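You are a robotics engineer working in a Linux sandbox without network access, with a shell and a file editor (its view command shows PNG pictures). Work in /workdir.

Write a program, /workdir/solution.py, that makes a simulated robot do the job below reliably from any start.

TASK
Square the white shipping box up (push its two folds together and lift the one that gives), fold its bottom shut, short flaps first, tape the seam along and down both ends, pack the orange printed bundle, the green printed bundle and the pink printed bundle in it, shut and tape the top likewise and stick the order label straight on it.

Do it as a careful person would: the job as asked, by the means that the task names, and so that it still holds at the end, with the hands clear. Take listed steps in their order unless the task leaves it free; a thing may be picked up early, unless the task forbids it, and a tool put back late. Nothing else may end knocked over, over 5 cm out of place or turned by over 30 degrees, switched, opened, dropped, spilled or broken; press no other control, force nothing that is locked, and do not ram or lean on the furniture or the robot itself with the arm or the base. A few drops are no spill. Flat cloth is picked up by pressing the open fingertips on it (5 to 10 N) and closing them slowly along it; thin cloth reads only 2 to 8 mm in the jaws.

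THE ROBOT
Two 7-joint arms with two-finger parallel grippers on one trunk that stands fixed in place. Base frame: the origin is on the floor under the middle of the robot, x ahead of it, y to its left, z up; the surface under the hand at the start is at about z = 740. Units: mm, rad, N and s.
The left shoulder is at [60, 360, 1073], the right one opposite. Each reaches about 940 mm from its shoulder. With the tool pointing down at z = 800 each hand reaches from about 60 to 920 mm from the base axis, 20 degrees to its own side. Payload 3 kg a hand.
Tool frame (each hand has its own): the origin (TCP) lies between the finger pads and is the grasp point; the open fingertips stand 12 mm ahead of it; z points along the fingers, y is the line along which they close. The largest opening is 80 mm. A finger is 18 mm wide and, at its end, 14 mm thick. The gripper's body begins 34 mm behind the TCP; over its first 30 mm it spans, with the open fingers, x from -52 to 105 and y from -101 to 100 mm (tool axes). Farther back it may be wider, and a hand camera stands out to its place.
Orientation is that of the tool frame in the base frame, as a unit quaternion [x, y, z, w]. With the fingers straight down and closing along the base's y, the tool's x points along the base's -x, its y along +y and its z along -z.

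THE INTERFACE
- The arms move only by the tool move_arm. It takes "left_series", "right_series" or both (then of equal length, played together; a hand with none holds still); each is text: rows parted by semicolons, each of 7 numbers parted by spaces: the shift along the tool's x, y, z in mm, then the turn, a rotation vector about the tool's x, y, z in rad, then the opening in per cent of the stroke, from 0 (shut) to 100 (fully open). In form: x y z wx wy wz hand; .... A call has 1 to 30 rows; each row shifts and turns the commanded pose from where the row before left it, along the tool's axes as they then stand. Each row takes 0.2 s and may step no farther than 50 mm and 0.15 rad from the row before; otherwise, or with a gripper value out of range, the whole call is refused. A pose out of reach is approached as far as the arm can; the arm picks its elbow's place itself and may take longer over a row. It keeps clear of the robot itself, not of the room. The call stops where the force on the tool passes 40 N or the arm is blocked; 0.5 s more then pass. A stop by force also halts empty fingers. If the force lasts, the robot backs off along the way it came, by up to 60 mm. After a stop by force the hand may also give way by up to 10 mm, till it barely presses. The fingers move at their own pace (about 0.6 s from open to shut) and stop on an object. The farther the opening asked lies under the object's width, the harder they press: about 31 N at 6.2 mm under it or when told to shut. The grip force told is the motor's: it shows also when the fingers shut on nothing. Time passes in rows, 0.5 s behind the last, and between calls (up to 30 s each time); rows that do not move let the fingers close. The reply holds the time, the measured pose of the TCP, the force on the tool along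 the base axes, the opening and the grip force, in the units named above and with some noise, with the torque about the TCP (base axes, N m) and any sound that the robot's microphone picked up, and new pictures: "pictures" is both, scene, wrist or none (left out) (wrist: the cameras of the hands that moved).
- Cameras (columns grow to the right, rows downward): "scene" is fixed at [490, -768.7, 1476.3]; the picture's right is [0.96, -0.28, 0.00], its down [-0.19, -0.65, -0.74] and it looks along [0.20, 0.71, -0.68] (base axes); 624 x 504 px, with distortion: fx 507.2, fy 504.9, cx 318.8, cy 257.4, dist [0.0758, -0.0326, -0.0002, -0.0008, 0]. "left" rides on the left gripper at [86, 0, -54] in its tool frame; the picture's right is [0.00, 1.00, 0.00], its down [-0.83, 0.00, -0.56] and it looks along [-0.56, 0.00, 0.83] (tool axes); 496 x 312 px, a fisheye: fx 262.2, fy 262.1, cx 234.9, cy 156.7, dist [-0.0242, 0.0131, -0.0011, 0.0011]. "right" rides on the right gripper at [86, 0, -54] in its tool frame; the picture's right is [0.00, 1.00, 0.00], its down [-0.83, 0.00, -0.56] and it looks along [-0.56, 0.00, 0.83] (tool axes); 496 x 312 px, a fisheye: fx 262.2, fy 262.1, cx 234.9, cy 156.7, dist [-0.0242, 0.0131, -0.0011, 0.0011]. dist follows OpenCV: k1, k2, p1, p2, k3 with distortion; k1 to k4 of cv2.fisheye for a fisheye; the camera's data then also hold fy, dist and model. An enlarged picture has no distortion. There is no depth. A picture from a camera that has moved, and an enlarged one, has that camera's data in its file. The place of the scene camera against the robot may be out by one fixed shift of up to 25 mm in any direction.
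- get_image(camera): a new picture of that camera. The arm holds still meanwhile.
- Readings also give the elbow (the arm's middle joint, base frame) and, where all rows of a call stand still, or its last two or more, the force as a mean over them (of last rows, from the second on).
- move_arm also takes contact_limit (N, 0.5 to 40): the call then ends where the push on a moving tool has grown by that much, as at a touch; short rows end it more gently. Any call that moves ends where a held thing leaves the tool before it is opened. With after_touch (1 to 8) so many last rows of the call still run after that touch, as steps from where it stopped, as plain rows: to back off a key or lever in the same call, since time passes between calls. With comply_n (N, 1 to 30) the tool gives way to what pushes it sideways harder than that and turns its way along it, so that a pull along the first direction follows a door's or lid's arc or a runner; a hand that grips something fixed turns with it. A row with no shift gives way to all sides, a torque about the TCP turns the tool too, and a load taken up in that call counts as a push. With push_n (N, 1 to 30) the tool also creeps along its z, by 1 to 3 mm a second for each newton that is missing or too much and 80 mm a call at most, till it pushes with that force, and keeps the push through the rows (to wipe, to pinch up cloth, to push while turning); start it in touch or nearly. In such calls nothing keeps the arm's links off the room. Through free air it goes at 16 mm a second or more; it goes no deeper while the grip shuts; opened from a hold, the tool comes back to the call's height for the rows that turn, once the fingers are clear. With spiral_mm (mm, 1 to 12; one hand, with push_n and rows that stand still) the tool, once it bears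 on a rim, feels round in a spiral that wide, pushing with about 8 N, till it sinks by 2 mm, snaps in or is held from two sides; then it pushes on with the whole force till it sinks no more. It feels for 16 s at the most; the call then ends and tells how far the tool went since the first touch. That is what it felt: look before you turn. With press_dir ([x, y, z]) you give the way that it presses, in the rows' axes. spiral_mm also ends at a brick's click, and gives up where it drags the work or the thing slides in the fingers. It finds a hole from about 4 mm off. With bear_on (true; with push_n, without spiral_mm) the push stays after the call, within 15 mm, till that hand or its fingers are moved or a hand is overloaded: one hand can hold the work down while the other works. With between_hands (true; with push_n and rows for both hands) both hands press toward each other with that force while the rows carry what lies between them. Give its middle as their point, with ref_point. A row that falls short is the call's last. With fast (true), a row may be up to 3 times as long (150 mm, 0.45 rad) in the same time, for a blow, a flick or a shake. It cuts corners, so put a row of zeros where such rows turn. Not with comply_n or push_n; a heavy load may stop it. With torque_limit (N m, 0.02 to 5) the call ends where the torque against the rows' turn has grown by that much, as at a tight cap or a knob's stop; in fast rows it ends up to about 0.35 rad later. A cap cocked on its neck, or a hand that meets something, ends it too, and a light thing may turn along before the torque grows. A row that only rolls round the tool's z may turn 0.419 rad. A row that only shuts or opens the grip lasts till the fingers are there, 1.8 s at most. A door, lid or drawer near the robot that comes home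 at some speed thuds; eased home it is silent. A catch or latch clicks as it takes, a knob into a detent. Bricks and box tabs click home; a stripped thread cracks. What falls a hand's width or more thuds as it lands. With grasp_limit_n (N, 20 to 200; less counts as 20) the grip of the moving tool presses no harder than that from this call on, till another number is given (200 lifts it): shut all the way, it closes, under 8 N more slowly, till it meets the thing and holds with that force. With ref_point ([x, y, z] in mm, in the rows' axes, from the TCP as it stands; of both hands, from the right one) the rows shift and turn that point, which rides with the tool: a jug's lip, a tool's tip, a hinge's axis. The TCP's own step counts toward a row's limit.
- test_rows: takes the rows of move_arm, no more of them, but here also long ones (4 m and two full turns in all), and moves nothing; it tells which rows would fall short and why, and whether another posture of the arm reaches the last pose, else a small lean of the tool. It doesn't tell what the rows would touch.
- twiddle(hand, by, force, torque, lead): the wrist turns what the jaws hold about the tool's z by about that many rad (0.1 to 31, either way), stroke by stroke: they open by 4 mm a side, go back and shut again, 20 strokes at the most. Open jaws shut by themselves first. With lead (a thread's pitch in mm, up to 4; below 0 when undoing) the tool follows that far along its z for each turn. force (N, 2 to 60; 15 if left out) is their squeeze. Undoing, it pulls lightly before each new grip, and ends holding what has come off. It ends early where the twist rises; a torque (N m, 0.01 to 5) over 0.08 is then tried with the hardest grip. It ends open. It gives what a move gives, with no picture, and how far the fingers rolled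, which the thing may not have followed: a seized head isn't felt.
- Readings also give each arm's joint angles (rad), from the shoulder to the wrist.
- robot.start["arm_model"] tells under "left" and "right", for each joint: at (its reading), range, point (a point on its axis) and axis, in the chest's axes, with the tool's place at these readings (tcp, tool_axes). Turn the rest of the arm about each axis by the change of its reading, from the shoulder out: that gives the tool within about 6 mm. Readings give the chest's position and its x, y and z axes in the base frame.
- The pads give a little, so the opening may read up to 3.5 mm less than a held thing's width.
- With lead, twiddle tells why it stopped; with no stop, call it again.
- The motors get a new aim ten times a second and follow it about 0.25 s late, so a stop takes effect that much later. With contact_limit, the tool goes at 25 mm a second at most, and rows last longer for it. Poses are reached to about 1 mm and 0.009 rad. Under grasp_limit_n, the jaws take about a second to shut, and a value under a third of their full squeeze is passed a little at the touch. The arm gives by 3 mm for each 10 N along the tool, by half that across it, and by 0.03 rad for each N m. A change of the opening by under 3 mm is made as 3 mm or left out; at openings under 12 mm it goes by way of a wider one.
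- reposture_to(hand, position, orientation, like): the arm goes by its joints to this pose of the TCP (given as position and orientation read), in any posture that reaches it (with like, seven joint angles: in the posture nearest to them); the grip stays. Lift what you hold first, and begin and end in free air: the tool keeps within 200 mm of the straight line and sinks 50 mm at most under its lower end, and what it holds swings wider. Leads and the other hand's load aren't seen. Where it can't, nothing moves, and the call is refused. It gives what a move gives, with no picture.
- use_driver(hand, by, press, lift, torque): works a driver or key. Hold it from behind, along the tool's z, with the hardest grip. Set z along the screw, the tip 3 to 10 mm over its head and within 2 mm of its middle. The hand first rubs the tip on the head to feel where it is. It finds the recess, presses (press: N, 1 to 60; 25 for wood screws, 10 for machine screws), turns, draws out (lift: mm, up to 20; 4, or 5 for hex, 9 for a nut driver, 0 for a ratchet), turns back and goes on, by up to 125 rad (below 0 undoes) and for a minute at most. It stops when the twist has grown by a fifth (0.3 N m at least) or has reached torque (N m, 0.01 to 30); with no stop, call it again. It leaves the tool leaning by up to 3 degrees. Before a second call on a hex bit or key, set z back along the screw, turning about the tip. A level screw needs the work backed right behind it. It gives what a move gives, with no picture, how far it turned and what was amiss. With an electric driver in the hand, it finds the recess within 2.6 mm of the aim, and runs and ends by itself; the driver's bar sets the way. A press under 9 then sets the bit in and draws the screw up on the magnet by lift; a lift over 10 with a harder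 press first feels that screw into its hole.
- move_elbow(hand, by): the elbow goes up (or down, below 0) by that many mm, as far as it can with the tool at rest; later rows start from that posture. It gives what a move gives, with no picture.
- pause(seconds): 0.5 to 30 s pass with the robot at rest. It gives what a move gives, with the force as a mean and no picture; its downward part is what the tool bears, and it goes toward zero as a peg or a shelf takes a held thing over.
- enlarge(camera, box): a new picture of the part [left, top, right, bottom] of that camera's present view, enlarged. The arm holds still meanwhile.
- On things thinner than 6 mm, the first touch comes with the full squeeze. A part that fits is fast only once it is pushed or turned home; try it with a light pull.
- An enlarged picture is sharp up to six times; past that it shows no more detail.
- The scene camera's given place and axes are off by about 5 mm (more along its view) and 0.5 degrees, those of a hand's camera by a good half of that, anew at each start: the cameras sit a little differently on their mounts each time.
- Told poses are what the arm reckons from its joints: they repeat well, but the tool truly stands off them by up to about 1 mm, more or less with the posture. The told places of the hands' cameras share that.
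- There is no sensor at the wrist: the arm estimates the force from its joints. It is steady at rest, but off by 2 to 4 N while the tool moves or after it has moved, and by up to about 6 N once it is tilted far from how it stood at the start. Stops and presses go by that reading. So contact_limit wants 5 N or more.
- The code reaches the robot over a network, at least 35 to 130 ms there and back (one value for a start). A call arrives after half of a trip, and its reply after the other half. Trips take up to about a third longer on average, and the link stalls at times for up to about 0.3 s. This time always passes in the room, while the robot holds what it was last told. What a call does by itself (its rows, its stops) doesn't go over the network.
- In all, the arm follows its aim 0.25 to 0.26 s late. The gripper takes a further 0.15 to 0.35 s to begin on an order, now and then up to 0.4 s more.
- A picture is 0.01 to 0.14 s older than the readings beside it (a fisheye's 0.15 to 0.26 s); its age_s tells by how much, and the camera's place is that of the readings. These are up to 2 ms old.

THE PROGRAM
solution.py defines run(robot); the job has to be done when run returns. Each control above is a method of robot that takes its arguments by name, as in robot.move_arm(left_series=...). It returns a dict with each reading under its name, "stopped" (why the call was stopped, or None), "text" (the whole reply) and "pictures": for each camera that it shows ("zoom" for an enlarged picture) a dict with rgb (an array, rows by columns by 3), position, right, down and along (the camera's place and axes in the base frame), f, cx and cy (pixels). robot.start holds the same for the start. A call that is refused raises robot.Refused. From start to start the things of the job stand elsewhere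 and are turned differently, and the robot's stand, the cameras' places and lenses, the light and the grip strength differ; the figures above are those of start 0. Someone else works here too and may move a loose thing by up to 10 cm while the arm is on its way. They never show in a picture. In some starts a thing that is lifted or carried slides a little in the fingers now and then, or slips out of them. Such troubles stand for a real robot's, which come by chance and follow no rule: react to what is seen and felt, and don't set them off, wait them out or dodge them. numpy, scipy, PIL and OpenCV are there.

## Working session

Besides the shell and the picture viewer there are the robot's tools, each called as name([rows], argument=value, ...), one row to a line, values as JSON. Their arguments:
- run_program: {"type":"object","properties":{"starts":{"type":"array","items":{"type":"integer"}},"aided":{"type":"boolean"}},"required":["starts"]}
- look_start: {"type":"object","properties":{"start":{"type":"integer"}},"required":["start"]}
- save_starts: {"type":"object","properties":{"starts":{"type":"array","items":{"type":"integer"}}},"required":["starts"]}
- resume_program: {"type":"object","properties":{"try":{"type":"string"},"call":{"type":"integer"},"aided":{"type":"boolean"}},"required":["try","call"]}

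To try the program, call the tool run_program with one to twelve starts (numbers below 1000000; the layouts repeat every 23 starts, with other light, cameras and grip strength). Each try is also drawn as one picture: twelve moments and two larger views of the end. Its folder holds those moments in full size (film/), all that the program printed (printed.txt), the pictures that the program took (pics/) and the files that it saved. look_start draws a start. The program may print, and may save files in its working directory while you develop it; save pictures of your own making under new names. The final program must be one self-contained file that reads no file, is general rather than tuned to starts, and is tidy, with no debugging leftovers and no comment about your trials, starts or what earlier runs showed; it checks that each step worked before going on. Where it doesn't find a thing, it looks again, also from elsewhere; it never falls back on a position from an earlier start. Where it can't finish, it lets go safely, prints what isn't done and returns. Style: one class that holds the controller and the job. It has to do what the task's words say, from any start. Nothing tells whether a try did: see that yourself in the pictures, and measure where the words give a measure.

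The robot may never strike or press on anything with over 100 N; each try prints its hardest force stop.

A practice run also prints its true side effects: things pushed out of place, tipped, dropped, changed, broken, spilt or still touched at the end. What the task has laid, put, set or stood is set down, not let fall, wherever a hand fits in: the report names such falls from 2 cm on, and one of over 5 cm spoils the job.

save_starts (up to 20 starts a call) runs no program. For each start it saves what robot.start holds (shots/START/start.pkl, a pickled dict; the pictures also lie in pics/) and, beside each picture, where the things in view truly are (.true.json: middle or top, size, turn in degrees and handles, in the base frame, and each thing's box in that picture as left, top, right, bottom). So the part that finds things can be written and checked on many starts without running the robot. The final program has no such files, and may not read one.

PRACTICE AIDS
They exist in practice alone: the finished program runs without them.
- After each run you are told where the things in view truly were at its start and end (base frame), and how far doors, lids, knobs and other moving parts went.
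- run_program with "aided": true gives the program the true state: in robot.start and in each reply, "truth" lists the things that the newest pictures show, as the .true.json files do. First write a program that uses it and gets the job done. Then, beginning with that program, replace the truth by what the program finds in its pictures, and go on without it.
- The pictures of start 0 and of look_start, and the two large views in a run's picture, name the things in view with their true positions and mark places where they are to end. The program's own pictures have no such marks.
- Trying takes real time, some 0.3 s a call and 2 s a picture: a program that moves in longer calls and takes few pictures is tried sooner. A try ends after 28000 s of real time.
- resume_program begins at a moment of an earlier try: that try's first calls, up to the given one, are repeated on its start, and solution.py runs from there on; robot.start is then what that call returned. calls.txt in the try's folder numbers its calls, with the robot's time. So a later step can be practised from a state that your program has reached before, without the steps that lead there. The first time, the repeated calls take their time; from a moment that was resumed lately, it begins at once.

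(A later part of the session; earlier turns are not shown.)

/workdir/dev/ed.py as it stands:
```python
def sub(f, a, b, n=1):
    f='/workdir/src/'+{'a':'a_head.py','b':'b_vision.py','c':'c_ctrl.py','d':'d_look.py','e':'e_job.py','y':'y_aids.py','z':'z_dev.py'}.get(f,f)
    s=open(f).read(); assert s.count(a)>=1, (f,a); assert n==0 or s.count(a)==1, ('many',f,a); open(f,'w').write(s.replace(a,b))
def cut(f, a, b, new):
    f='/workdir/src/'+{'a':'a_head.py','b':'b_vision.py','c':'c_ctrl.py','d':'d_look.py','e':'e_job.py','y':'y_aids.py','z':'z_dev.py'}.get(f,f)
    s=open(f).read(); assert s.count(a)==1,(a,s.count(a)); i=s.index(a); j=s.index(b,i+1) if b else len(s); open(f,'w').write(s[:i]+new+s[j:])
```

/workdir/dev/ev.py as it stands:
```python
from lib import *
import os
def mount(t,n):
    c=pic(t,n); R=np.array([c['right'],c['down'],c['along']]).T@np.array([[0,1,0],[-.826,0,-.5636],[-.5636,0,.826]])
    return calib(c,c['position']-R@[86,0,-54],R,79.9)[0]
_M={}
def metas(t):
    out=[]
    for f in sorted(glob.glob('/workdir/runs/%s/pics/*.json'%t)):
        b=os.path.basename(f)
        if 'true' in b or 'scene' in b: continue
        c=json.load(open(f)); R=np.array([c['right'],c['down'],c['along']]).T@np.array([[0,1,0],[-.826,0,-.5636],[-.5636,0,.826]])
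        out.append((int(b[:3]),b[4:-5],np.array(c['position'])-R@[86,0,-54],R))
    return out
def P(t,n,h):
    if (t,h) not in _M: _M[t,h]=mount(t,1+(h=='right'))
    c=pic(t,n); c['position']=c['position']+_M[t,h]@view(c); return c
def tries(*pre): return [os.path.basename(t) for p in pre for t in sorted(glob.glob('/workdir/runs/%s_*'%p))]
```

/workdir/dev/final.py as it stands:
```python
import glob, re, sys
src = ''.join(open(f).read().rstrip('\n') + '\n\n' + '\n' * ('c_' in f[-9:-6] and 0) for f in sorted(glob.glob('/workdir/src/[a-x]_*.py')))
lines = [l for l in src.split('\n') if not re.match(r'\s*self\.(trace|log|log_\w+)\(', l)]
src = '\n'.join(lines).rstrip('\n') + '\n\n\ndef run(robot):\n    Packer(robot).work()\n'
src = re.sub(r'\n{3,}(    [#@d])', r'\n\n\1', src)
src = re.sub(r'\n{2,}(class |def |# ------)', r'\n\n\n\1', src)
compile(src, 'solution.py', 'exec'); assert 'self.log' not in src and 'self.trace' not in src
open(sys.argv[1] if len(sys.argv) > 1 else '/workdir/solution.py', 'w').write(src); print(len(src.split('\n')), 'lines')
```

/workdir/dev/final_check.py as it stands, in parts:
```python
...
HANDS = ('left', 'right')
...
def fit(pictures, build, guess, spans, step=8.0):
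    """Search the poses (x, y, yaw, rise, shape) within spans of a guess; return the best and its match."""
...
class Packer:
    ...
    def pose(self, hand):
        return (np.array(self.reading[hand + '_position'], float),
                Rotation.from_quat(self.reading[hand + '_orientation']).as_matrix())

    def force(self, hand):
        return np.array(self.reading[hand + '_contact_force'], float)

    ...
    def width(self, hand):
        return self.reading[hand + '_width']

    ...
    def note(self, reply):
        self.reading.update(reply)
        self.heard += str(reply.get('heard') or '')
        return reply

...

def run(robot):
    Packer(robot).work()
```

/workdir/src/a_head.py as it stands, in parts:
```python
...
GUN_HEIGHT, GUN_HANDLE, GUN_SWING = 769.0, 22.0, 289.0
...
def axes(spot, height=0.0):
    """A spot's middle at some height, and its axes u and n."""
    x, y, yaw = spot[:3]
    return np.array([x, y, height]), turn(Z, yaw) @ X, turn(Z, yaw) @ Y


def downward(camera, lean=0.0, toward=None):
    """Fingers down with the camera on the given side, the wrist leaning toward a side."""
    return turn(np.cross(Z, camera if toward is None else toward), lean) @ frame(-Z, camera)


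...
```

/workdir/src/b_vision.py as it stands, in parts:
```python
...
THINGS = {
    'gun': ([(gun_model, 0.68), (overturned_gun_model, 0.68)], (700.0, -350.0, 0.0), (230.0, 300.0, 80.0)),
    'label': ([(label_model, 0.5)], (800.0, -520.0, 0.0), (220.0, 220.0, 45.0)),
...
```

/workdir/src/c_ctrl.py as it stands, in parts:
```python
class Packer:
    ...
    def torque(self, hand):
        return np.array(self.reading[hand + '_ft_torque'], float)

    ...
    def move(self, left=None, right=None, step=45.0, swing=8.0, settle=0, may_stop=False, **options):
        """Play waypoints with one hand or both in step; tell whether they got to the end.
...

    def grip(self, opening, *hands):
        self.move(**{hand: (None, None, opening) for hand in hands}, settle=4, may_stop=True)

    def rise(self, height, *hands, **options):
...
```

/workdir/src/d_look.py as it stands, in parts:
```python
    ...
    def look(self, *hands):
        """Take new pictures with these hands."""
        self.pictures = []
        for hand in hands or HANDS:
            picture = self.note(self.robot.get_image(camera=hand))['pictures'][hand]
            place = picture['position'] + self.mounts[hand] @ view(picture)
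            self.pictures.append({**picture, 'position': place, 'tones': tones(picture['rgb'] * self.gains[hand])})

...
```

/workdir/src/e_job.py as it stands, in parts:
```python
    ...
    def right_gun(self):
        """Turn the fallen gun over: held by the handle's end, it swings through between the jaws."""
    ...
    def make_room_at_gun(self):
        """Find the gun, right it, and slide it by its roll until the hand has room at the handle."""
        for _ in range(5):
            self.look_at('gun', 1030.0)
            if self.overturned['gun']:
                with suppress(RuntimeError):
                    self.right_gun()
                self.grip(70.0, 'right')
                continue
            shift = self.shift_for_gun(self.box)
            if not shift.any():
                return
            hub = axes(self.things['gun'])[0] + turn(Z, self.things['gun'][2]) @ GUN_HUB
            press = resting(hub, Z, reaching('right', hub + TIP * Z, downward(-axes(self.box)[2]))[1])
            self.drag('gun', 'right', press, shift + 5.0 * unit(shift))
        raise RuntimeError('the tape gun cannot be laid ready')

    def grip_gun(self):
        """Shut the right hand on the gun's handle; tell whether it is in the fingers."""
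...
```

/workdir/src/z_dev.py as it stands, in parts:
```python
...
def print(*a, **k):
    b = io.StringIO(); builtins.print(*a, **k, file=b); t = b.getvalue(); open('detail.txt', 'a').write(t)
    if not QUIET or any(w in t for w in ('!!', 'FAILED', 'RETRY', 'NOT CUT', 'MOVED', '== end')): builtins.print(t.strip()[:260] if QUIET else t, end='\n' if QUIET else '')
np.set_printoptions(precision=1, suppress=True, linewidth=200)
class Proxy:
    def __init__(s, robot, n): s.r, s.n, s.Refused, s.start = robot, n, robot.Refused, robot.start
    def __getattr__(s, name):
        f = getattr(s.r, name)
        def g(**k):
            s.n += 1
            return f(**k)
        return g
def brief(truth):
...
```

View /workdir/pics/m.png

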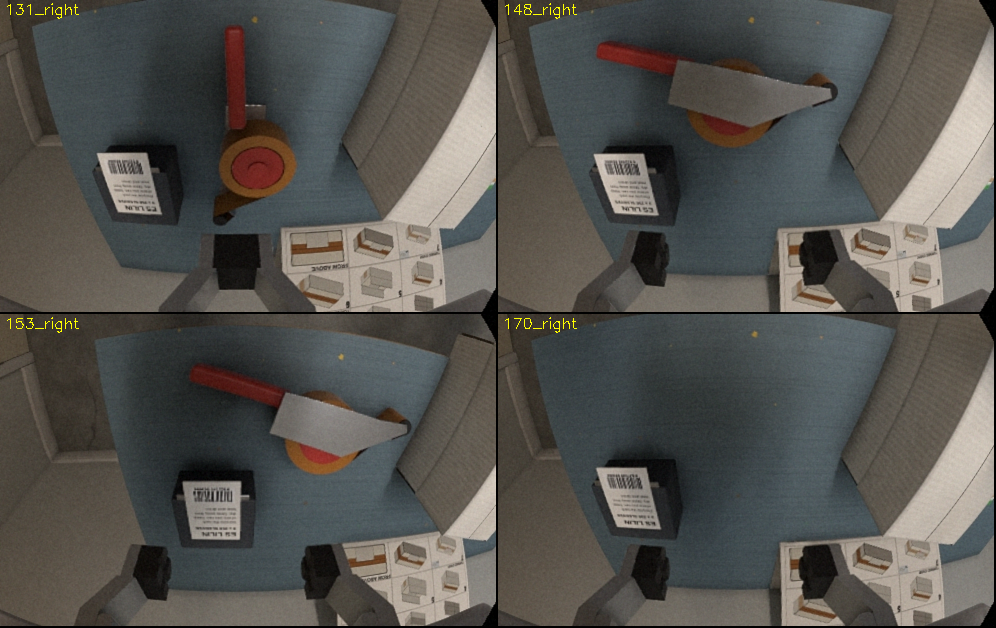

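```bash
cd /workdir/dev && python3 - <<'E'
from ev import *
t='125_start213'
print(fit([P(t,153,'right')],overturned_gun_model,[648,-433,75,0,0],[40,40,20,0,0]))
print(fit([P(t,131,'right')],gun_model,[673,-313,0,0,0],[40,40,20,0,0]))
print(fit([P(t,10,'left'),P(t,11,'right')],table_model,[550,0,0,0,0],[90,0,0,0,0]))
E
cat > probe.py <<'E'
import sys
body=open(sys.argv[1]).read()
import subprocess; subprocess.run(['python3','/workdir/dev/final.py','/workdir/dev/final_check.py'],stdout=subprocess.DEVNULL,cwd='/workdir')
src=open('/workdir/dev/final_check.py').read()
src=src[:src.index('def run(robot):')]
open('/workdir/solution.py','w').write(src+'''
np.set_printoptions(precision=1, suppress=True, linewidth=200)
class Probe(Packer):
    k=0
    def tell(s,tag=''):
        r=s.robot.get_image(camera='scene'); s.k+=1
        cv2.imwrite('s%02d.png'%s.k, r['pictures']['scene']['rgb'][:,:,::-1])
        print(s.k,tag,s.pose('right')[0].round(),'w%.1f'%s.width('right'),s.force('right'),np.array(s.reading['right_joint angles']),s.heard,[(t['centre'],t['yaw'],t['tilt'],t['foot_top_z']) for t in r.get('truth',[]) if 'gun' in t['name']]); s.heard=''
'''+body)
E
cat > p1.py <<'E'
def run(robot):
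    p=Probe(robot); p.note(robot.pause(seconds=0.5)); p.aim={h:p.pose(h) for h in HANDS}; p.opening={'left':60.,'right':0.}
    p.tell()
E
python3 probe.py p1.py; grep -n "def right_gun" -A28 ../src/e_job.py
```

```text
(array([ 646.6 , -433.  ,   73.71,    0.  ,    0.  ]), np.float64(0.9779662132263184))
(array([ 673.4 , -314.  ,    2.49,    0.  ,    0.  ]), np.float64(0.9971031188964844))
(array([574.4,   0. ,   0. ,   0. ,   0. ]), np.float64(0.975780517578125))
350:    def right_gun(self):
351-        """Turn the fallen gun over: held by the handle's end, it swings through between the jaws."""
352-        def on_end(spot, camera, up, ahead=0.0, lean=0.0):
353-            centre, u, _ = axes(spot, GUN_HEIGHT + up)
354-            return centre + (ahead - 42.0) * u, downward(camera * u, lean)
355-
356-        fallen, place = self.things['gun'], self.gun_place
357-        self.travel(900.0, right=(*on_end(fallen, -1, 0.0), 70.0))
358-        self.move(right=on_end(fallen, -1, 60.0))
359-        self.move(right=on_end(fallen, -1, 0.0), step=5.0, settle=1, contact_limit=12)
360-        self.grip(0.0, 'right')
361-        if not self.holds('right', GUN_HANDLE):
362-            raise RuntimeError('the tape gun is not in the fingers')
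363-        self.trace('end')
364-        self.move(right=on_end(fallen, -1, 380.0, 60.0), step=12.0, settle=1)
365-        self.trace('hung')
366-        self.move(right=on_end(place, -1, 380.0, 60.0, 60.0), step=15.0, swing=5.0, settle=2)
367-        self.trace('leaned')
368-        self.travel(1100.0, right=on_end(place, 1, 380.0, 150.0), step=15.0, swing=6.0)
369-        self.trace('turned')
370-        self.move(right=[on_end(place, 1, GUN_SWING * sin(angle), GUN_SWING * (1 - cos(angle)))
371-                         for angle in range(70, -1, -10)], step=10.0, settle=1)
372-        self.trace('laid')
373-        self.things['gun'] = place
374-
375-    def make_room_at_gun(self):
376-        """Find the gun, right it, and slide it by its roll until the hand has room at the handle."""
377-        for _ in range(5):
378-            self.look_at('gun', 1030.0)
```

resume_program(try="125_start213", call=137, aided=true)

```text
start 213: the program ran to its end; ended at 391 s after 2 calls; force stops 0; side effects: order box back bottom is still touched; order box front bottom is still touched; tape gun is still touched; picture: runs/126_start213/film.png
truly, at the start (base frame, mm): white shipping box middle [753.0, 70.0, 742.0], turned -90.0 degrees; orange printed bundle middle [778.0, 265.0, 754.0], turned 1.0 degrees; white shipping box inside top [713.0, 70.0, 823.0], turned -90.0 degrees; green printed bundle middle [784.0, 340.0, 754.0], turned -1.0 degrees; pink printed bundle middle [742.0, 463.0, 754.0], turned -19.0 degrees; order label middle [823.0, -465.0, 815.0], turned -90.0 degrees; white shipping box back bottom flap middle [667.0, -90.0, 751.0], turned to 0.0 degrees (shut 90.0, open 0.0); white shipping box right bottom flap middle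 [671.0, -145.0, 745.0], turned to -0.0 degrees (shut 90.0, open 0.0); white shipping box back wall middle [753.0, -90.0, 751.0], turned to 178.0 degrees (shut 90.0, open 0.0); white shipping box front bottom flap middle [667.0, 70.0, 742.0], turned to 0.0 degrees (shut 90.0, open 0.0); white shipping box back top flap middle [839.0, -90.0, 751.0], turned to 0.0 degrees (shut 90.0, open 0.0); red tape gun middle [792.0, -326.0, 769.0], turned 2.0 degrees; white shipping box left bottom flap middle [671.0, 125.0, 748.0], turned to 0.0 degrees (shut 90.0, open 0.0); white shipping box left wall middle [753.0, 125.0, 748.0], turned to 2.0 degrees (shut 90.0, open 0.0); white shipping box front top flap middle [839.0, 70.0, 742.0], turned to 0.0 degrees (shut 90.0, open 0.0)
truly, at the end (base frame, mm): white shipping box middle [661.0, -109.0, 866.0], turned -15.0 degrees; orange printed bundle middle [778.0, 265.0, 754.0], turned 1.0 degrees; white shipping box inside top [683.0, -30.0, 906.0], turned -15.0 degrees; green printed bundle middle [784.0, 340.0, 754.0], turned -1.0 degrees; pink printed bundle middle [742.0, 463.0, 754.0], turned -19.0 degrees; order label middle [823.0, -465.0, 815.0], turned -90.0 degrees; white shipping box left bottom flap middle [590.0, -6.0, 906.0], turned to 93.3 degrees (shut 90.0, open 0.0); white shipping box left wall middle [551.0, 5.0, 866.0], turned to 89.5 degrees (shut 90.0, open 0.0); white shipping box front bottom flap middle [672.0, -70.0, 912.0], turned to 90.5 degrees (shut 90.0, open 0.0); white shipping box back bottom flap middle [694.0, 9.0, 912.0], turned to 90.4 degrees (shut 90.0, open 0.0); white shipping box left top flap middle [551.0, 5.0, 784.0], turned to 0.0 degrees (shut 90.0, open 0.0); white shipping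 box back wall middle [705.0, 49.0, 866.0], turned to 90.5 degrees (shut 90.0, open 0.0); red tape gun middle [596.0, -302.0, 853.0], turned -177.0 degrees; white shipping box front top flap middle [662.0, -108.0, 780.0], turned to 1.3 degrees (shut 90.0, open 0.0); white shipping box back top flap middle [705.0, 48.0, 780.0], turned to 0.3 degrees (shut 90.0, open 0.0); white shipping box right bottom flap middle [776.0, -55.0, 906.0], turned to 92.6 degrees (shut 90.0, open 0.0)
truly, parts that move: white shipping box back bottom flap turns from 90 (shut) to 0 (open) degrees: 0 at the start, -0.5 to 90.4 on the way, 90.4 at the end; white shipping box right bottom flap turns from 90 (shut) to 0 (open) degrees: -0 at the start, -0 to 152.2 on the way, 92.6 at the end; white shipping box back wall turns from 90 (shut) to 0 (open) degrees: 178 at the start, 45 to 178 on the way, 90.5 at the end; white shipping box front bottom flap turns from 90 (shut) to 0 (open) degrees: 0 at the start, -0.2 to 90.5 on the way, 90.5 at the end; white shipping box back top flap turns from 90 (shut) to 0 (open) degrees: 0 at the start, -0.1 to 0.7 on the way, 0.3 at the end; white shipping box left bottom flap turns from 90 (shut) to 0 (open) degrees: 0 at the start, 0 to 153.4 on the way, 93.3 at the end; white shipping box left wall turns from 90 (shut) to 0 (open) degrees: 2 at the start, 2 to 135 on the way, 89.5 at the end; white shipping box front top flap turns from 90 (shut) to 0 (open) degrees: 0 at the start, 0 to 1.9 on the way, 1.3 at the end
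1  [ 699. -314.  954.] w21.9 [ 0.3  1.5 -3. ] [ 2.2 -0.9 -1.9  1.8 -0.9  1.2 -2.6]  [([596.0, -302.0, 853.0], -177.0, 142, [735.0, 972.0])]
```

```bash
cd /workdir/dev && cat > p1.py <<'E'
def run(robot):
    p=Probe(robot); p.note(robot.pause(seconds=0.5)); p.aim={h:p.pose(h) for h in HANDS}; p.opening={'left':60.,'right':0.}
    def on_end(spot, camera, up, ahead=0.0, lean=0.0):
        centre, u, _ = axes(spot, GUN_HEIGHT + up)
        return centre + (ahead - 42.0) * u, downward(camera * u, lean)
    fallen,place=np.array([646.6,-433,73.7]),np.array([673.4,-314,2.5])
    def tell(t):
        p.tell(t); print('   torque',np.round(p.torque('right')*10), p.reading['right_gripper_force']); p.look('right'); cv2.imwrite('h%02d.png'%p.k,p.pictures[0]['rgb'][:,:,::-1])
    tell('gripped')
    p.move(right=on_end(fallen, -1, 380.0, 60.0), step=12.0, settle=1); tell('hung')
    p.move(right=on_end(place, -1, 380.0, 60.0, 60.0), step=15.0, swing=5.0, settle=2); tell('leaned')
    p.move(right=on_end(place, -1, 380.0, 60.0, 0.0), step=15.0, swing=5.0, settle=2); tell('unleaned')
    p.move(right=on_end(place, -1, 380.0, 60.0, 85.0), step=15.0, swing=5.0, settle=2,may_stop=True); tell('leaned85')
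    p.move(right=on_end(place, -1, 380.0, 60.0, 0.0), step=15.0, swing=5.0, settle=2); tell('unleaned')
E
python3 probe.py p1.py
```

```text
(no output)
```

resume_program(try="125_start213", call=131, aided=true)

```text
start 213: the program ran to its end; ended at 391 s after 19 calls; force stops 0; side effects: order box back bottom is still touched; order box front bottom is still touched; tape gun is still touched; picture: runs/127_start213/film.png
truly, at the start (base frame, mm): white shipping box middle [753.0, 70.0, 742.0], turned -90.0 degrees; orange printed bundle middle [778.0, 265.0, 754.0], turned 1.0 degrees; white shipping box inside top [713.0, 70.0, 823.0], turned -90.0 degrees; green printed bundle middle [784.0, 340.0, 754.0], turned -1.0 degrees; pink printed bundle middle [742.0, 463.0, 754.0], turned -19.0 degrees; order label middle [823.0, -465.0, 815.0], turned -90.0 degrees; white shipping box back bottom flap middle [667.0, -90.0, 751.0], turned to 0.0 degrees (shut 90.0, open 0.0); white shipping box right bottom flap middle [671.0, -145.0, 745.0], turned to -0.0 degrees (shut 90.0, open 0.0); white shipping box back wall middle [753.0, -90.0, 751.0], turned to 178.0 degrees (shut 90.0, open 0.0); white shipping box front bottom flap middle [667.0, 70.0, 742.0], turned to 0.0 degrees (shut 90.0, open 0.0); white shipping box back top flap middle [839.0, -90.0, 751.0], turned to 0.0 degrees (shut 90.0, open 0.0); red tape gun middle [792.0, -326.0, 769.0], turned 2.0 degrees; white shipping box left bottom flap middle [671.0, 125.0, 748.0], turned to 0.0 degrees (shut 90.0, open 0.0); white shipping box left wall middle [753.0, 125.0, 748.0], turned to 2.0 degrees (shut 90.0, open 0.0); white shipping box front top flap middle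 [839.0, 70.0, 742.0], turned to 0.0 degrees (shut 90.0, open 0.0)
truly, at the end (base frame, mm): white shipping box middle [662.0, -109.0, 867.0], turned -15.0 degrees; orange printed bundle middle [778.0, 265.0, 754.0], turned 1.0 degrees; white shipping box inside top [683.0, -30.0, 906.0], turned -15.0 degrees; green printed bundle middle [784.0, 340.0, 754.0], turned -1.0 degrees; pink printed bundle middle [742.0, 463.0, 754.0], turned -19.0 degrees; order label middle [823.0, -465.0, 815.0], turned -90.0 degrees; white shipping box left bottom flap middle [590.0, -6.0, 906.0], turned to 93.3 degrees (shut 90.0, open 0.0); white shipping box left wall middle [551.0, 5.0, 866.0], turned to 89.5 degrees (shut 90.0, open 0.0); white shipping box front bottom flap middle [672.0, -70.0, 912.0], turned to 90.5 degrees (shut 90.0, open 0.0); white shipping box back bottom flap middle [694.0, 9.0, 912.0], turned to 90.5 degrees (shut 90.0, open 0.0); white shipping box left top flap middle [551.0, 5.0, 784.0], turned to 0.0 degrees (shut 90.0, open 0.0); white shipping box back wall middle [705.0, 48.0, 867.0], turned to 90.5 degrees (shut 90.0, open 0.0); red tape gun middle [621.0, -336.0, 1013.0], turned -177.0 degrees; white shipping box front top flap middle [662.0, -108.0, 780.0], turned to 1.4 degrees (shut 90.0, open 0.0); white shipping box back top flap middle [705.0, 48.0, 780.0], turned to 0.2 degrees (shut 90.0, open 0.0); white shipping box right bottom flap middle [776.0, -55.0, 906.0], turned to 92.8 degrees (shut 90.0, open 0.0)
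truly, parts that move: white shipping box back bottom flap turns from 90 (shut) to 0 (open) degrees: 0 at the start, -0.5 to 90.5 on the way, 90.5 at the end; white shipping box right bottom flap turns from 90 (shut) to 0 (open) degrees: -0 at the start, -0 to 152.2 on the way, 92.8 at the end; white shipping box back wall turns from 90 (shut) to 0 (open) degrees: 178 at the start, 45 to 178 on the way, 90.5 at the end; white shipping box front bottom flap turns from 90 (shut) to 0 (open) degrees: 0 at the start, -0.2 to 90.5 on the way, 90.5 at the end; white shipping box back top flap turns from 90 (shut) to 0 (open) degrees: 0 at the start, -0.1 to 0.7 on the way, 0.2 at the end; white shipping box left bottom flap turns from 90 (shut) to 0 (open) degrees: 0 at the start, 0 to 153.4 on the way, 93.3 at the end; white shipping box left wall turns from 90 (shut) to 0 (open) degrees: 2 at the start, 2 to 135 on the way, 89.5 at the end; white shipping box front top flap turns from 90 (shut) to 0 (open) degrees: 0 at the start, 0 to 1.9 on the way, 1.4 at the end
1 gripped [ 636. -474.  770.] w22.0 [-0.9 -0.7  0.6] [-0.2  0.6  0.   2.1 -0.   0.5 -1.4]  [([695.0, -346.0, 767.0], 72.0, 176, [727.0, 807.0])]
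   torque [ 0. -2. -1.] 39.3
2 hung [ 652. -416. 1149.] w21.9 [-0.2  2.3 -3.8] [-0.2  0.1  0.1  1.7 -0.   1.3 -1.4]  [([705.0, -289.0, 1115.0], 74.0, 171, [1062.0, 1168.0])]
   torque [-8.  2.  0.] 38.7
3 leaned [ 691. -314. 1148.] w21.9 [-1.9  1.4 -3.1] [ 1.7 -0.  -1.5  2.3  0.4 -0.3 -0.4]  [([796.0, -326.0, 1243.0], 3.0, 132, [1109.0, 1377.0])]
   torque [-1.  3. -1.] 38.6
4 unleaned [ 690. -314. 1148.] w21.9 [ 0.  -0.1 -5.2] [ 1.1  0.6 -1.3  1.5  0.6  1.5 -0.3]  [([793.0, -326.0, 1050.0], 3.0, 142, [932.0, 1168.0])]
   torque [1. 4. 0.] 39.0
5 leaned85 [ 691. -314. 1149.] w21.9 [ 0.3  1.7 -3.9] [ 1.6  1.2 -1.7  2.3  2.8  0.7 -1.7]  [([790.0, -326.0, 1032.0], 3.0, 136, [904.0, 1159.0])]
   torque [-2.  2. -2.] 39.1
6 unleaned [ 691. -314. 1150.] w21.9 [ 0.6  1.3 -5.2] [ 1.1  0.8 -1.6  1.5  0.8  1.6 -0.5]  [([614.0, -336.0, 1016.0], -177.0, 66, [864.0, 1168.0])]
   torque [ 1. -4. -0.] 39.2
```

```bash
cd /workdir/dev && cat > tmp_e.py <<'E'
from ed import *
sub('c','''    def grip(self, opening, *hands):
        self.move(**{hand: (None, None, opening) for hand in hands}, settle=4, may_stop=True)
''','''    def grip(self, opening, *hands, **options):
        self.move(**{hand: (None, None, opening) for hand in hands}, settle=4, may_stop=True, **options)
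''')
sub('e','''"""Turn the fallen gun over: held by the handle's end, it swings through between the jaws."""''','''"""Turn the fallen gun over: held lightly by the handle's end, it swings through between the jaws."""''')
sub('e','''        self.move(right=on_end(fallen, -1, 0.0), step=5.0, settle=1, contact_limit=12)
        self.grip(0.0, 'right')
''','''        self.move(right=on_end(fallen, -1, 0.0), step=5.0, settle=1, contact_limit=12)
        self.grip(0.0, 'right', grasp_limit_n=24)
''')
sub('e','''                    self.right_gun()
                self.grip(70.0, 'right')
''','''                    self.right_gun()
                self.grip(70.0, 'right', grasp_limit_n=200)
''')
E
python3 tmp_e.py; cat > p1.py <<'E'
class Q(Probe):
    def move(s,*a,**k):
        r=super().move(*a,**k)
        if s.watch: s.tell('%.0fN'%s.reading['right_gripper_force'])
        return r
def run(robot):
    p=Q(robot); p.watch=False; p.note(robot.pause(seconds=0.5)); p.aim={h:p.pose(h) for h in HANDS}; p.opening={'left':60.,'right':70.}
    p.things={'gun':np.array([646.6,-433,73.7]),'label':np.array([823,-465,0.])}; p.gun_place=np.array([673.4,-314,2.5]); p.box=np.array([683,-30,-15.])
    p.watch=True
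    p.right_gun(); p.grip(70.0,'right',grasp_limit_n=200)
    p.watch=False
    print(p.grip_gun(), p.things['gun'], p.reading['right_gripper_force']); p.tell()
E
python3 probe.py p1.py; cd ..; grep -l right_gun runs/*/log.txt | tr '\n' ' '; grep -o "right_gripper_force[^,]*" runs/*/printed.txt | head -2
```

```text
runs/113_start55/log.txt runs/002_start0/printed.txt:right_gripper_force'
runs/002_start0/printed.txt:right_gripper_force: 0.0
```

resume_program(try="125_start213", call=127, aided=true)

```text
start 213: the program ran to its end; ended at 420 s after 33 calls; force stops 0; side effects: order box back bottom is still touched; order box front bottom is still touched; tape gun is still touched; picture: runs/128_start213/film.png
truly, at the start (base frame, mm): white shipping box middle [753.0, 70.0, 742.0], turned -90.0 degrees; orange printed bundle middle [778.0, 265.0, 754.0], turned 1.0 degrees; white shipping box inside top [713.0, 70.0, 823.0], turned -90.0 degrees; green printed bundle middle [784.0, 340.0, 754.0], turned -1.0 degrees; pink printed bundle middle [742.0, 463.0, 754.0], turned -19.0 degrees; order label middle [823.0, -465.0, 815.0], turned -90.0 degrees; white shipping box back bottom flap middle [667.0, -90.0, 751.0], turned to 0.0 degrees (shut 90.0, open 0.0); white shipping box right bottom flap middle [671.0, -145.0, 745.0], turned to -0.0 degrees (shut 90.0, open 0.0); white shipping box back wall middle [753.0, -90.0, 751.0], turned to 178.0 degrees (shut 90.0, open 0.0); white shipping box front bottom flap middle [667.0, 70.0, 742.0], turned to 0.0 degrees (shut 90.0, open 0.0); white shipping box back top flap middle [839.0, -90.0, 751.0], turned to 0.0 degrees (shut 90.0, open 0.0); red tape gun middle [792.0,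 -326.0, 769.0], turned 2.0 degrees; white shipping box left bottom flap middle [671.0, 125.0, 748.0], turned to 0.0 degrees (shut 90.0, open 0.0); white shipping box left wall middle [753.0, 125.0, 748.0], turned to 2.0 degrees (shut 90.0, open 0.0); white shipping box front top flap middle [839.0, 70.0, 742.0], turned to 0.0 degrees (shut 90.0, open 0.0)
truly, at the end (base frame, mm): orange printed bundle middle [778.0, 265.0, 754.0], turned 1.0 degrees; white shipping box inside top [682.0, -30.0, 906.0], turned -15.0 degrees; green printed bundle middle [784.0, 340.0, 754.0], turned -1.0 degrees; pink printed bundle middle [742.0, 463.0, 754.0], turned -19.0 degrees; order label middle [823.0, -465.0, 815.0], turned -90.0 degrees; white shipping box left bottom flap middle [590.0, -6.0, 906.0], turned to 93.3 degrees (shut 90.0, open 0.0); red tape gun middle [777.0, -292.0, 769.0], turned 2.0 degrees; white shipping box left wall middle [551.0, 5.0, 866.0], turned to 89.5 degrees (shut 90.0, open 0.0); white shipping box front bottom flap middle [672.0, -70.0, 912.0], turned to 90.5 degrees (shut 90.0, open 0.0); white shipping box back bottom flap middle [694.0, 9.0, 912.0], turned to 90.4 degrees (shut 90.0, open 0.0); white shipping box left top flap middle [551.0, 5.0, 784.0], turned to 0.0 degrees (shut 90.0, open 0.0); white shipping box back wall middle [705.0, 49.0, 867.0], turned to 90.5 degrees (shut 90.0, open 0.0); label feeder middle [849.0, -465.0, 777.0], turned -90.0 degrees; white shipping box front top flap middle [662.0, -108.0, 780.0], turned to 1.2 degrees (shut 90.0, open 0.0); white shipping box back top flap middle [705.0, 48.0, 780.0], turned to 0.3 degrees (shut 90.0, open 0.0); white shipping box right bottom flap middle [776.0, -55.0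, 906.0], turned to 92.7 degrees (shut 90.0, open 0.0)
truly, parts that move: white shipping box back bottom flap turns from 90 (shut) to 0 (open) degrees: 0 at the start, -0.5 to 90.4 on the way, 90.4 at the end; white shipping box right bottom flap turns from 90 (shut) to 0 (open) degrees: -0 at the start, -0 to 152.2 on the way, 92.7 at the end; white shipping box back wall turns from 90 (shut) to 0 (open) degrees: 178 at the start, 45 to 178 on the way, 90.5 at the end; white shipping box front bottom flap turns from 90 (shut) to 0 (open) degrees: 0 at the start, -0.2 to 90.5 on the way, 90.5 at the end; white shipping box back top flap turns from 90 (shut) to 0 (open) degrees: 0 at the start, -0.1 to 0.7 on the way, 0.3 at the end; white shipping box left bottom flap turns from 90 (shut) to 0 (open) degrees: 0 at the start, 0 to 153.4 on the way, 93.3 at the end; white shipping box left wall turns from 90 (shut) to 0 (open) degrees: 2 at the start, 2 to 135 on the way, 89.5 at the end; white shipping box front top flap turns from 90 (shut) to 0 (open) degrees: 0 at the start, 0 to 1.9 on the way, 1.2 at the end
1 0N [ 634. -473.  899.] w56.2 [0.1 1.6 1.4] [-0.2  0.3  0.   2.1 -0.   0.7 -1.5]  [([696.0, -346.0, 767.0], 73.0, 176, [727.0, 808.0])]
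2 0N [ 634. -473.  829.] w56.2 [-0.6  2.4 -0.4] [-0.2  0.5  0.   2.1 -0.   0.6 -1.5]  [([696.0, -346.0, 767.0], 73.0, 176, [727.0, 808.0])]
3 0N [ 634. -473.  769.] w56.2 [0.  0.1 0.7] [-0.2  0.6  0.   2.1 -0.   0.5 -1.5]  [([696.0, -346.0, 767.0], 73.0, 176, [727.0, 808.0])]
4 22N [ 634. -472.  769.] w22.4 [ 1.3  0.9 -0.7] [-0.2  0.6  0.   2.1 -0.   0.5 -1.5]  [([695.0, -346.0, 767.0], 72.0, 176, [728.0, 807.0])]
5 24N [ 650. -416. 1148.] w22.0 [-0.1  0.8 -4.6] [-0.2  0.1  0.1  1.7 -0.   1.3 -1.4]  [([682.0, -370.0, 1018.0], 73.0, 117, [868.0, 1168.0])]
6 25N [ 691. -315. 1148.] w22.0 [-0.8  1.9 -2.8] [ 1.2 -0.  -1.   2.3  0.4 -0.3 -0.3]  [([752.0, -329.0, 1016.0], 3.0, 120, [868.0, 1164.0])]
7 25N [ 780. -311. 1148.] w21.9 [-1.4  0.2 -4.8] [ 2.6 -0.9 -1.9  1.  -0.9  1.7 -2.8]  [([833.0, -291.0, 1012.0], 2.0, 73, [857.0, 1168.0])]
8 25N [ 631. -316.  770.] w22.0 [ 0.2  0.1 -1.4] [ 2.2 -1.  -2.1  2.  -1.2  0.9 -2.4]  [([777.0, -291.0, 775.0], 3.0, 2, [740.0, 811.0])]
9 0N [ 631. -316.  770.] w55.9 [-0.5  0.   0.3] [ 2.2 -1.  -2.1  2.  -1.2  0.9 -2.4]  [([775.0, -291.0, 769.0], 1.0, 0, [740.0, 798.0])]
True [ 680.4 -312.     1.9] 39.4
10  [ 751. -311.  770.] w21.9 [0.2 0.5 0.6] [ 2.5 -1.1 -2.3  1.6 -1.   0.8  0.6]  [([777.0, -292.0, 769.0], 2.0, 0, [740.0, 798.0])]
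```

```bash
cd /workdir/dev && cat > tmp_e.py <<'E'
from ed import *
sub('b',"(700.0, -350.0, 0.0), (230.0, 300.0, 80.0))","(700.0, -350.0, 40.0), (230.0, 300.0, 140.0))")
E
python3 tmp_e.py; cat > tmp_a.py <<'E'
from ev import *
for t in tries('125')[:5]:
    ps=[P(t,10,'left'),P(t,11,'right')]
    t0=time.time(); a=fit(ps,gun_model,[700,-350,40,0,0],[230,300,140,0,0]); t1=time.time()-t0
    b=fit(ps,overturned_gun_model,[700,-350,40,0,0],[230,300,140,0,0])
    print(t,a,'%.1fs'%t1,b)
t='125_start213'
for n in 148,153,170,174,177,179:
    ps=[P(t,n,'right')]
    print(n,fit(ps,gun_model,[700,-350,40,0,0],[230,300,140,0,0]),fit(ps,overturned_gun_model,[700,-350,40,0,0],[230,300,140,0,0]))
E
python3 tmp_a.py
```

```text
125_start210 (array([ 647.4 , -372.6 ,   -0.63,    0.  ,    0.  ]), np.float64(0.9655896312785599)) 2.7s (array([ 642.4 , -371.4 ,   22.58,    0.  ,    0.  ]), np.float64(0.42019435882568357))
125_start211 (array([ 707.2 , -246.6 ,   -2.03,    0.  ,    0.  ]), np.float64(0.8338185310363769)) 2.4s (array([ 703.4 , -242.6 ,   20.46,    0.  ,    0.  ]), np.float64(0.3736175537109375))Traceback (most recent call last):
  File "/workdir/dev/tmp_a.py", line 3, in <module>
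    ps=[P(t,10,'left'),P(t,11,'right')]
                       ~^^^^^^^^^^^^^^
  File "/workdir/dev/ev.py", line 17, in P
    c=pic(t,n); c['position']=c['position']+_M[t,h]@view(c); return c
  File "/workdir/dev/lib.py", line 65, in pic
    f=sorted(glob.glob('/workdir/runs/%s/pics/%03d_*.png'%(t,n)))[0]; c=json.load(open(f[:-4]+'.json'))
      ~~~~~~~~~~~~~~~~~~~~~~~~~~~~~~~~~~~~~~~~~~~~~~~~~~~~~~~~~~~^^^
IndexError: list index out of range
```

```bash
cd /workdir/dev && cat > tmp_a.py <<'E'
from ev import *
t='125_start213'
for n in 148,153,170,174,177,179:
    ps=[P(t,n,'right')]
    a,b=fit(ps,gun_model,[700,-350,40,0,0],[230,300,140,0,0]),fit(ps,overturned_gun_model,[700,-350,40,0,0],[230,300,140,0,0])
    print(n,a[0][:3],'%.2f'%a[1],b[0][:3],'%.2f'%b[1])
E
python3 tmp_a.py; cd ..; python3 dev/final.py; awk 'length>120' solution.py; diff solution.py dev/final_v125.py; cp solution.py dev/final_v129.py
```

```text
148 [ 646.   -436.     72.75] 0.50 [ 647.   -432.     73.48] 0.97
153 [ 649.6  -423.8  -107.74] 0.50 [ 646.6 -433.    73.7] 0.98
170 [ 880.6  -524.2    11.48] 0.03 [841.   -62.4   31.06] 0.15
174 [ 894.   -497.    -28.81] 0.04 [ 915.   -288.4    83.32] 0.13
177 [919.8  -74.8    4.93] 0.01 [ 912.   -282.     79.76] 0.13
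179 [ 835.   -239.6   -25.25] 0.03 [ 893.  -265.    73.7] 0.15
1686 lines
444c444
<     'gun': ([(gun_model, 0.68), (overturned_gun_model, 0.68)], (700.0, -350.0, 40.0), (230.0, 300.0, 140.0)),
---
>     'gun': ([(gun_model, 0.68), (overturned_gun_model, 0.68)], (700.0, -350.0, 0.0), (230.0, 300.0, 80.0)),
557,558c557,558
<     def grip(self, opening, *hands, **options):
<         self.move(**{hand: (None, None, opening) for hand in hands}, settle=4, may_stop=True, **options)
---
>     def grip(self, opening, *hands):
>         self.move(**{hand: (None, None, opening) for hand in hands}, settle=4, may_stop=True)
1174c1174
<         """Turn the fallen gun over: held lightly by the handle's end, it swings through between the jaws."""
---
>         """Turn the fallen gun over: held by the handle's end, it swings through between the jaws."""
1183c1183
<         self.grip(0.0, 'right', grasp_limit_n=24)
---
>         self.grip(0.0, 'right')
1200c1200
<                 self.grip(70.0, 'right', grasp_limit_n=200)
---
>                 self.grip(70.0, 'right')
```

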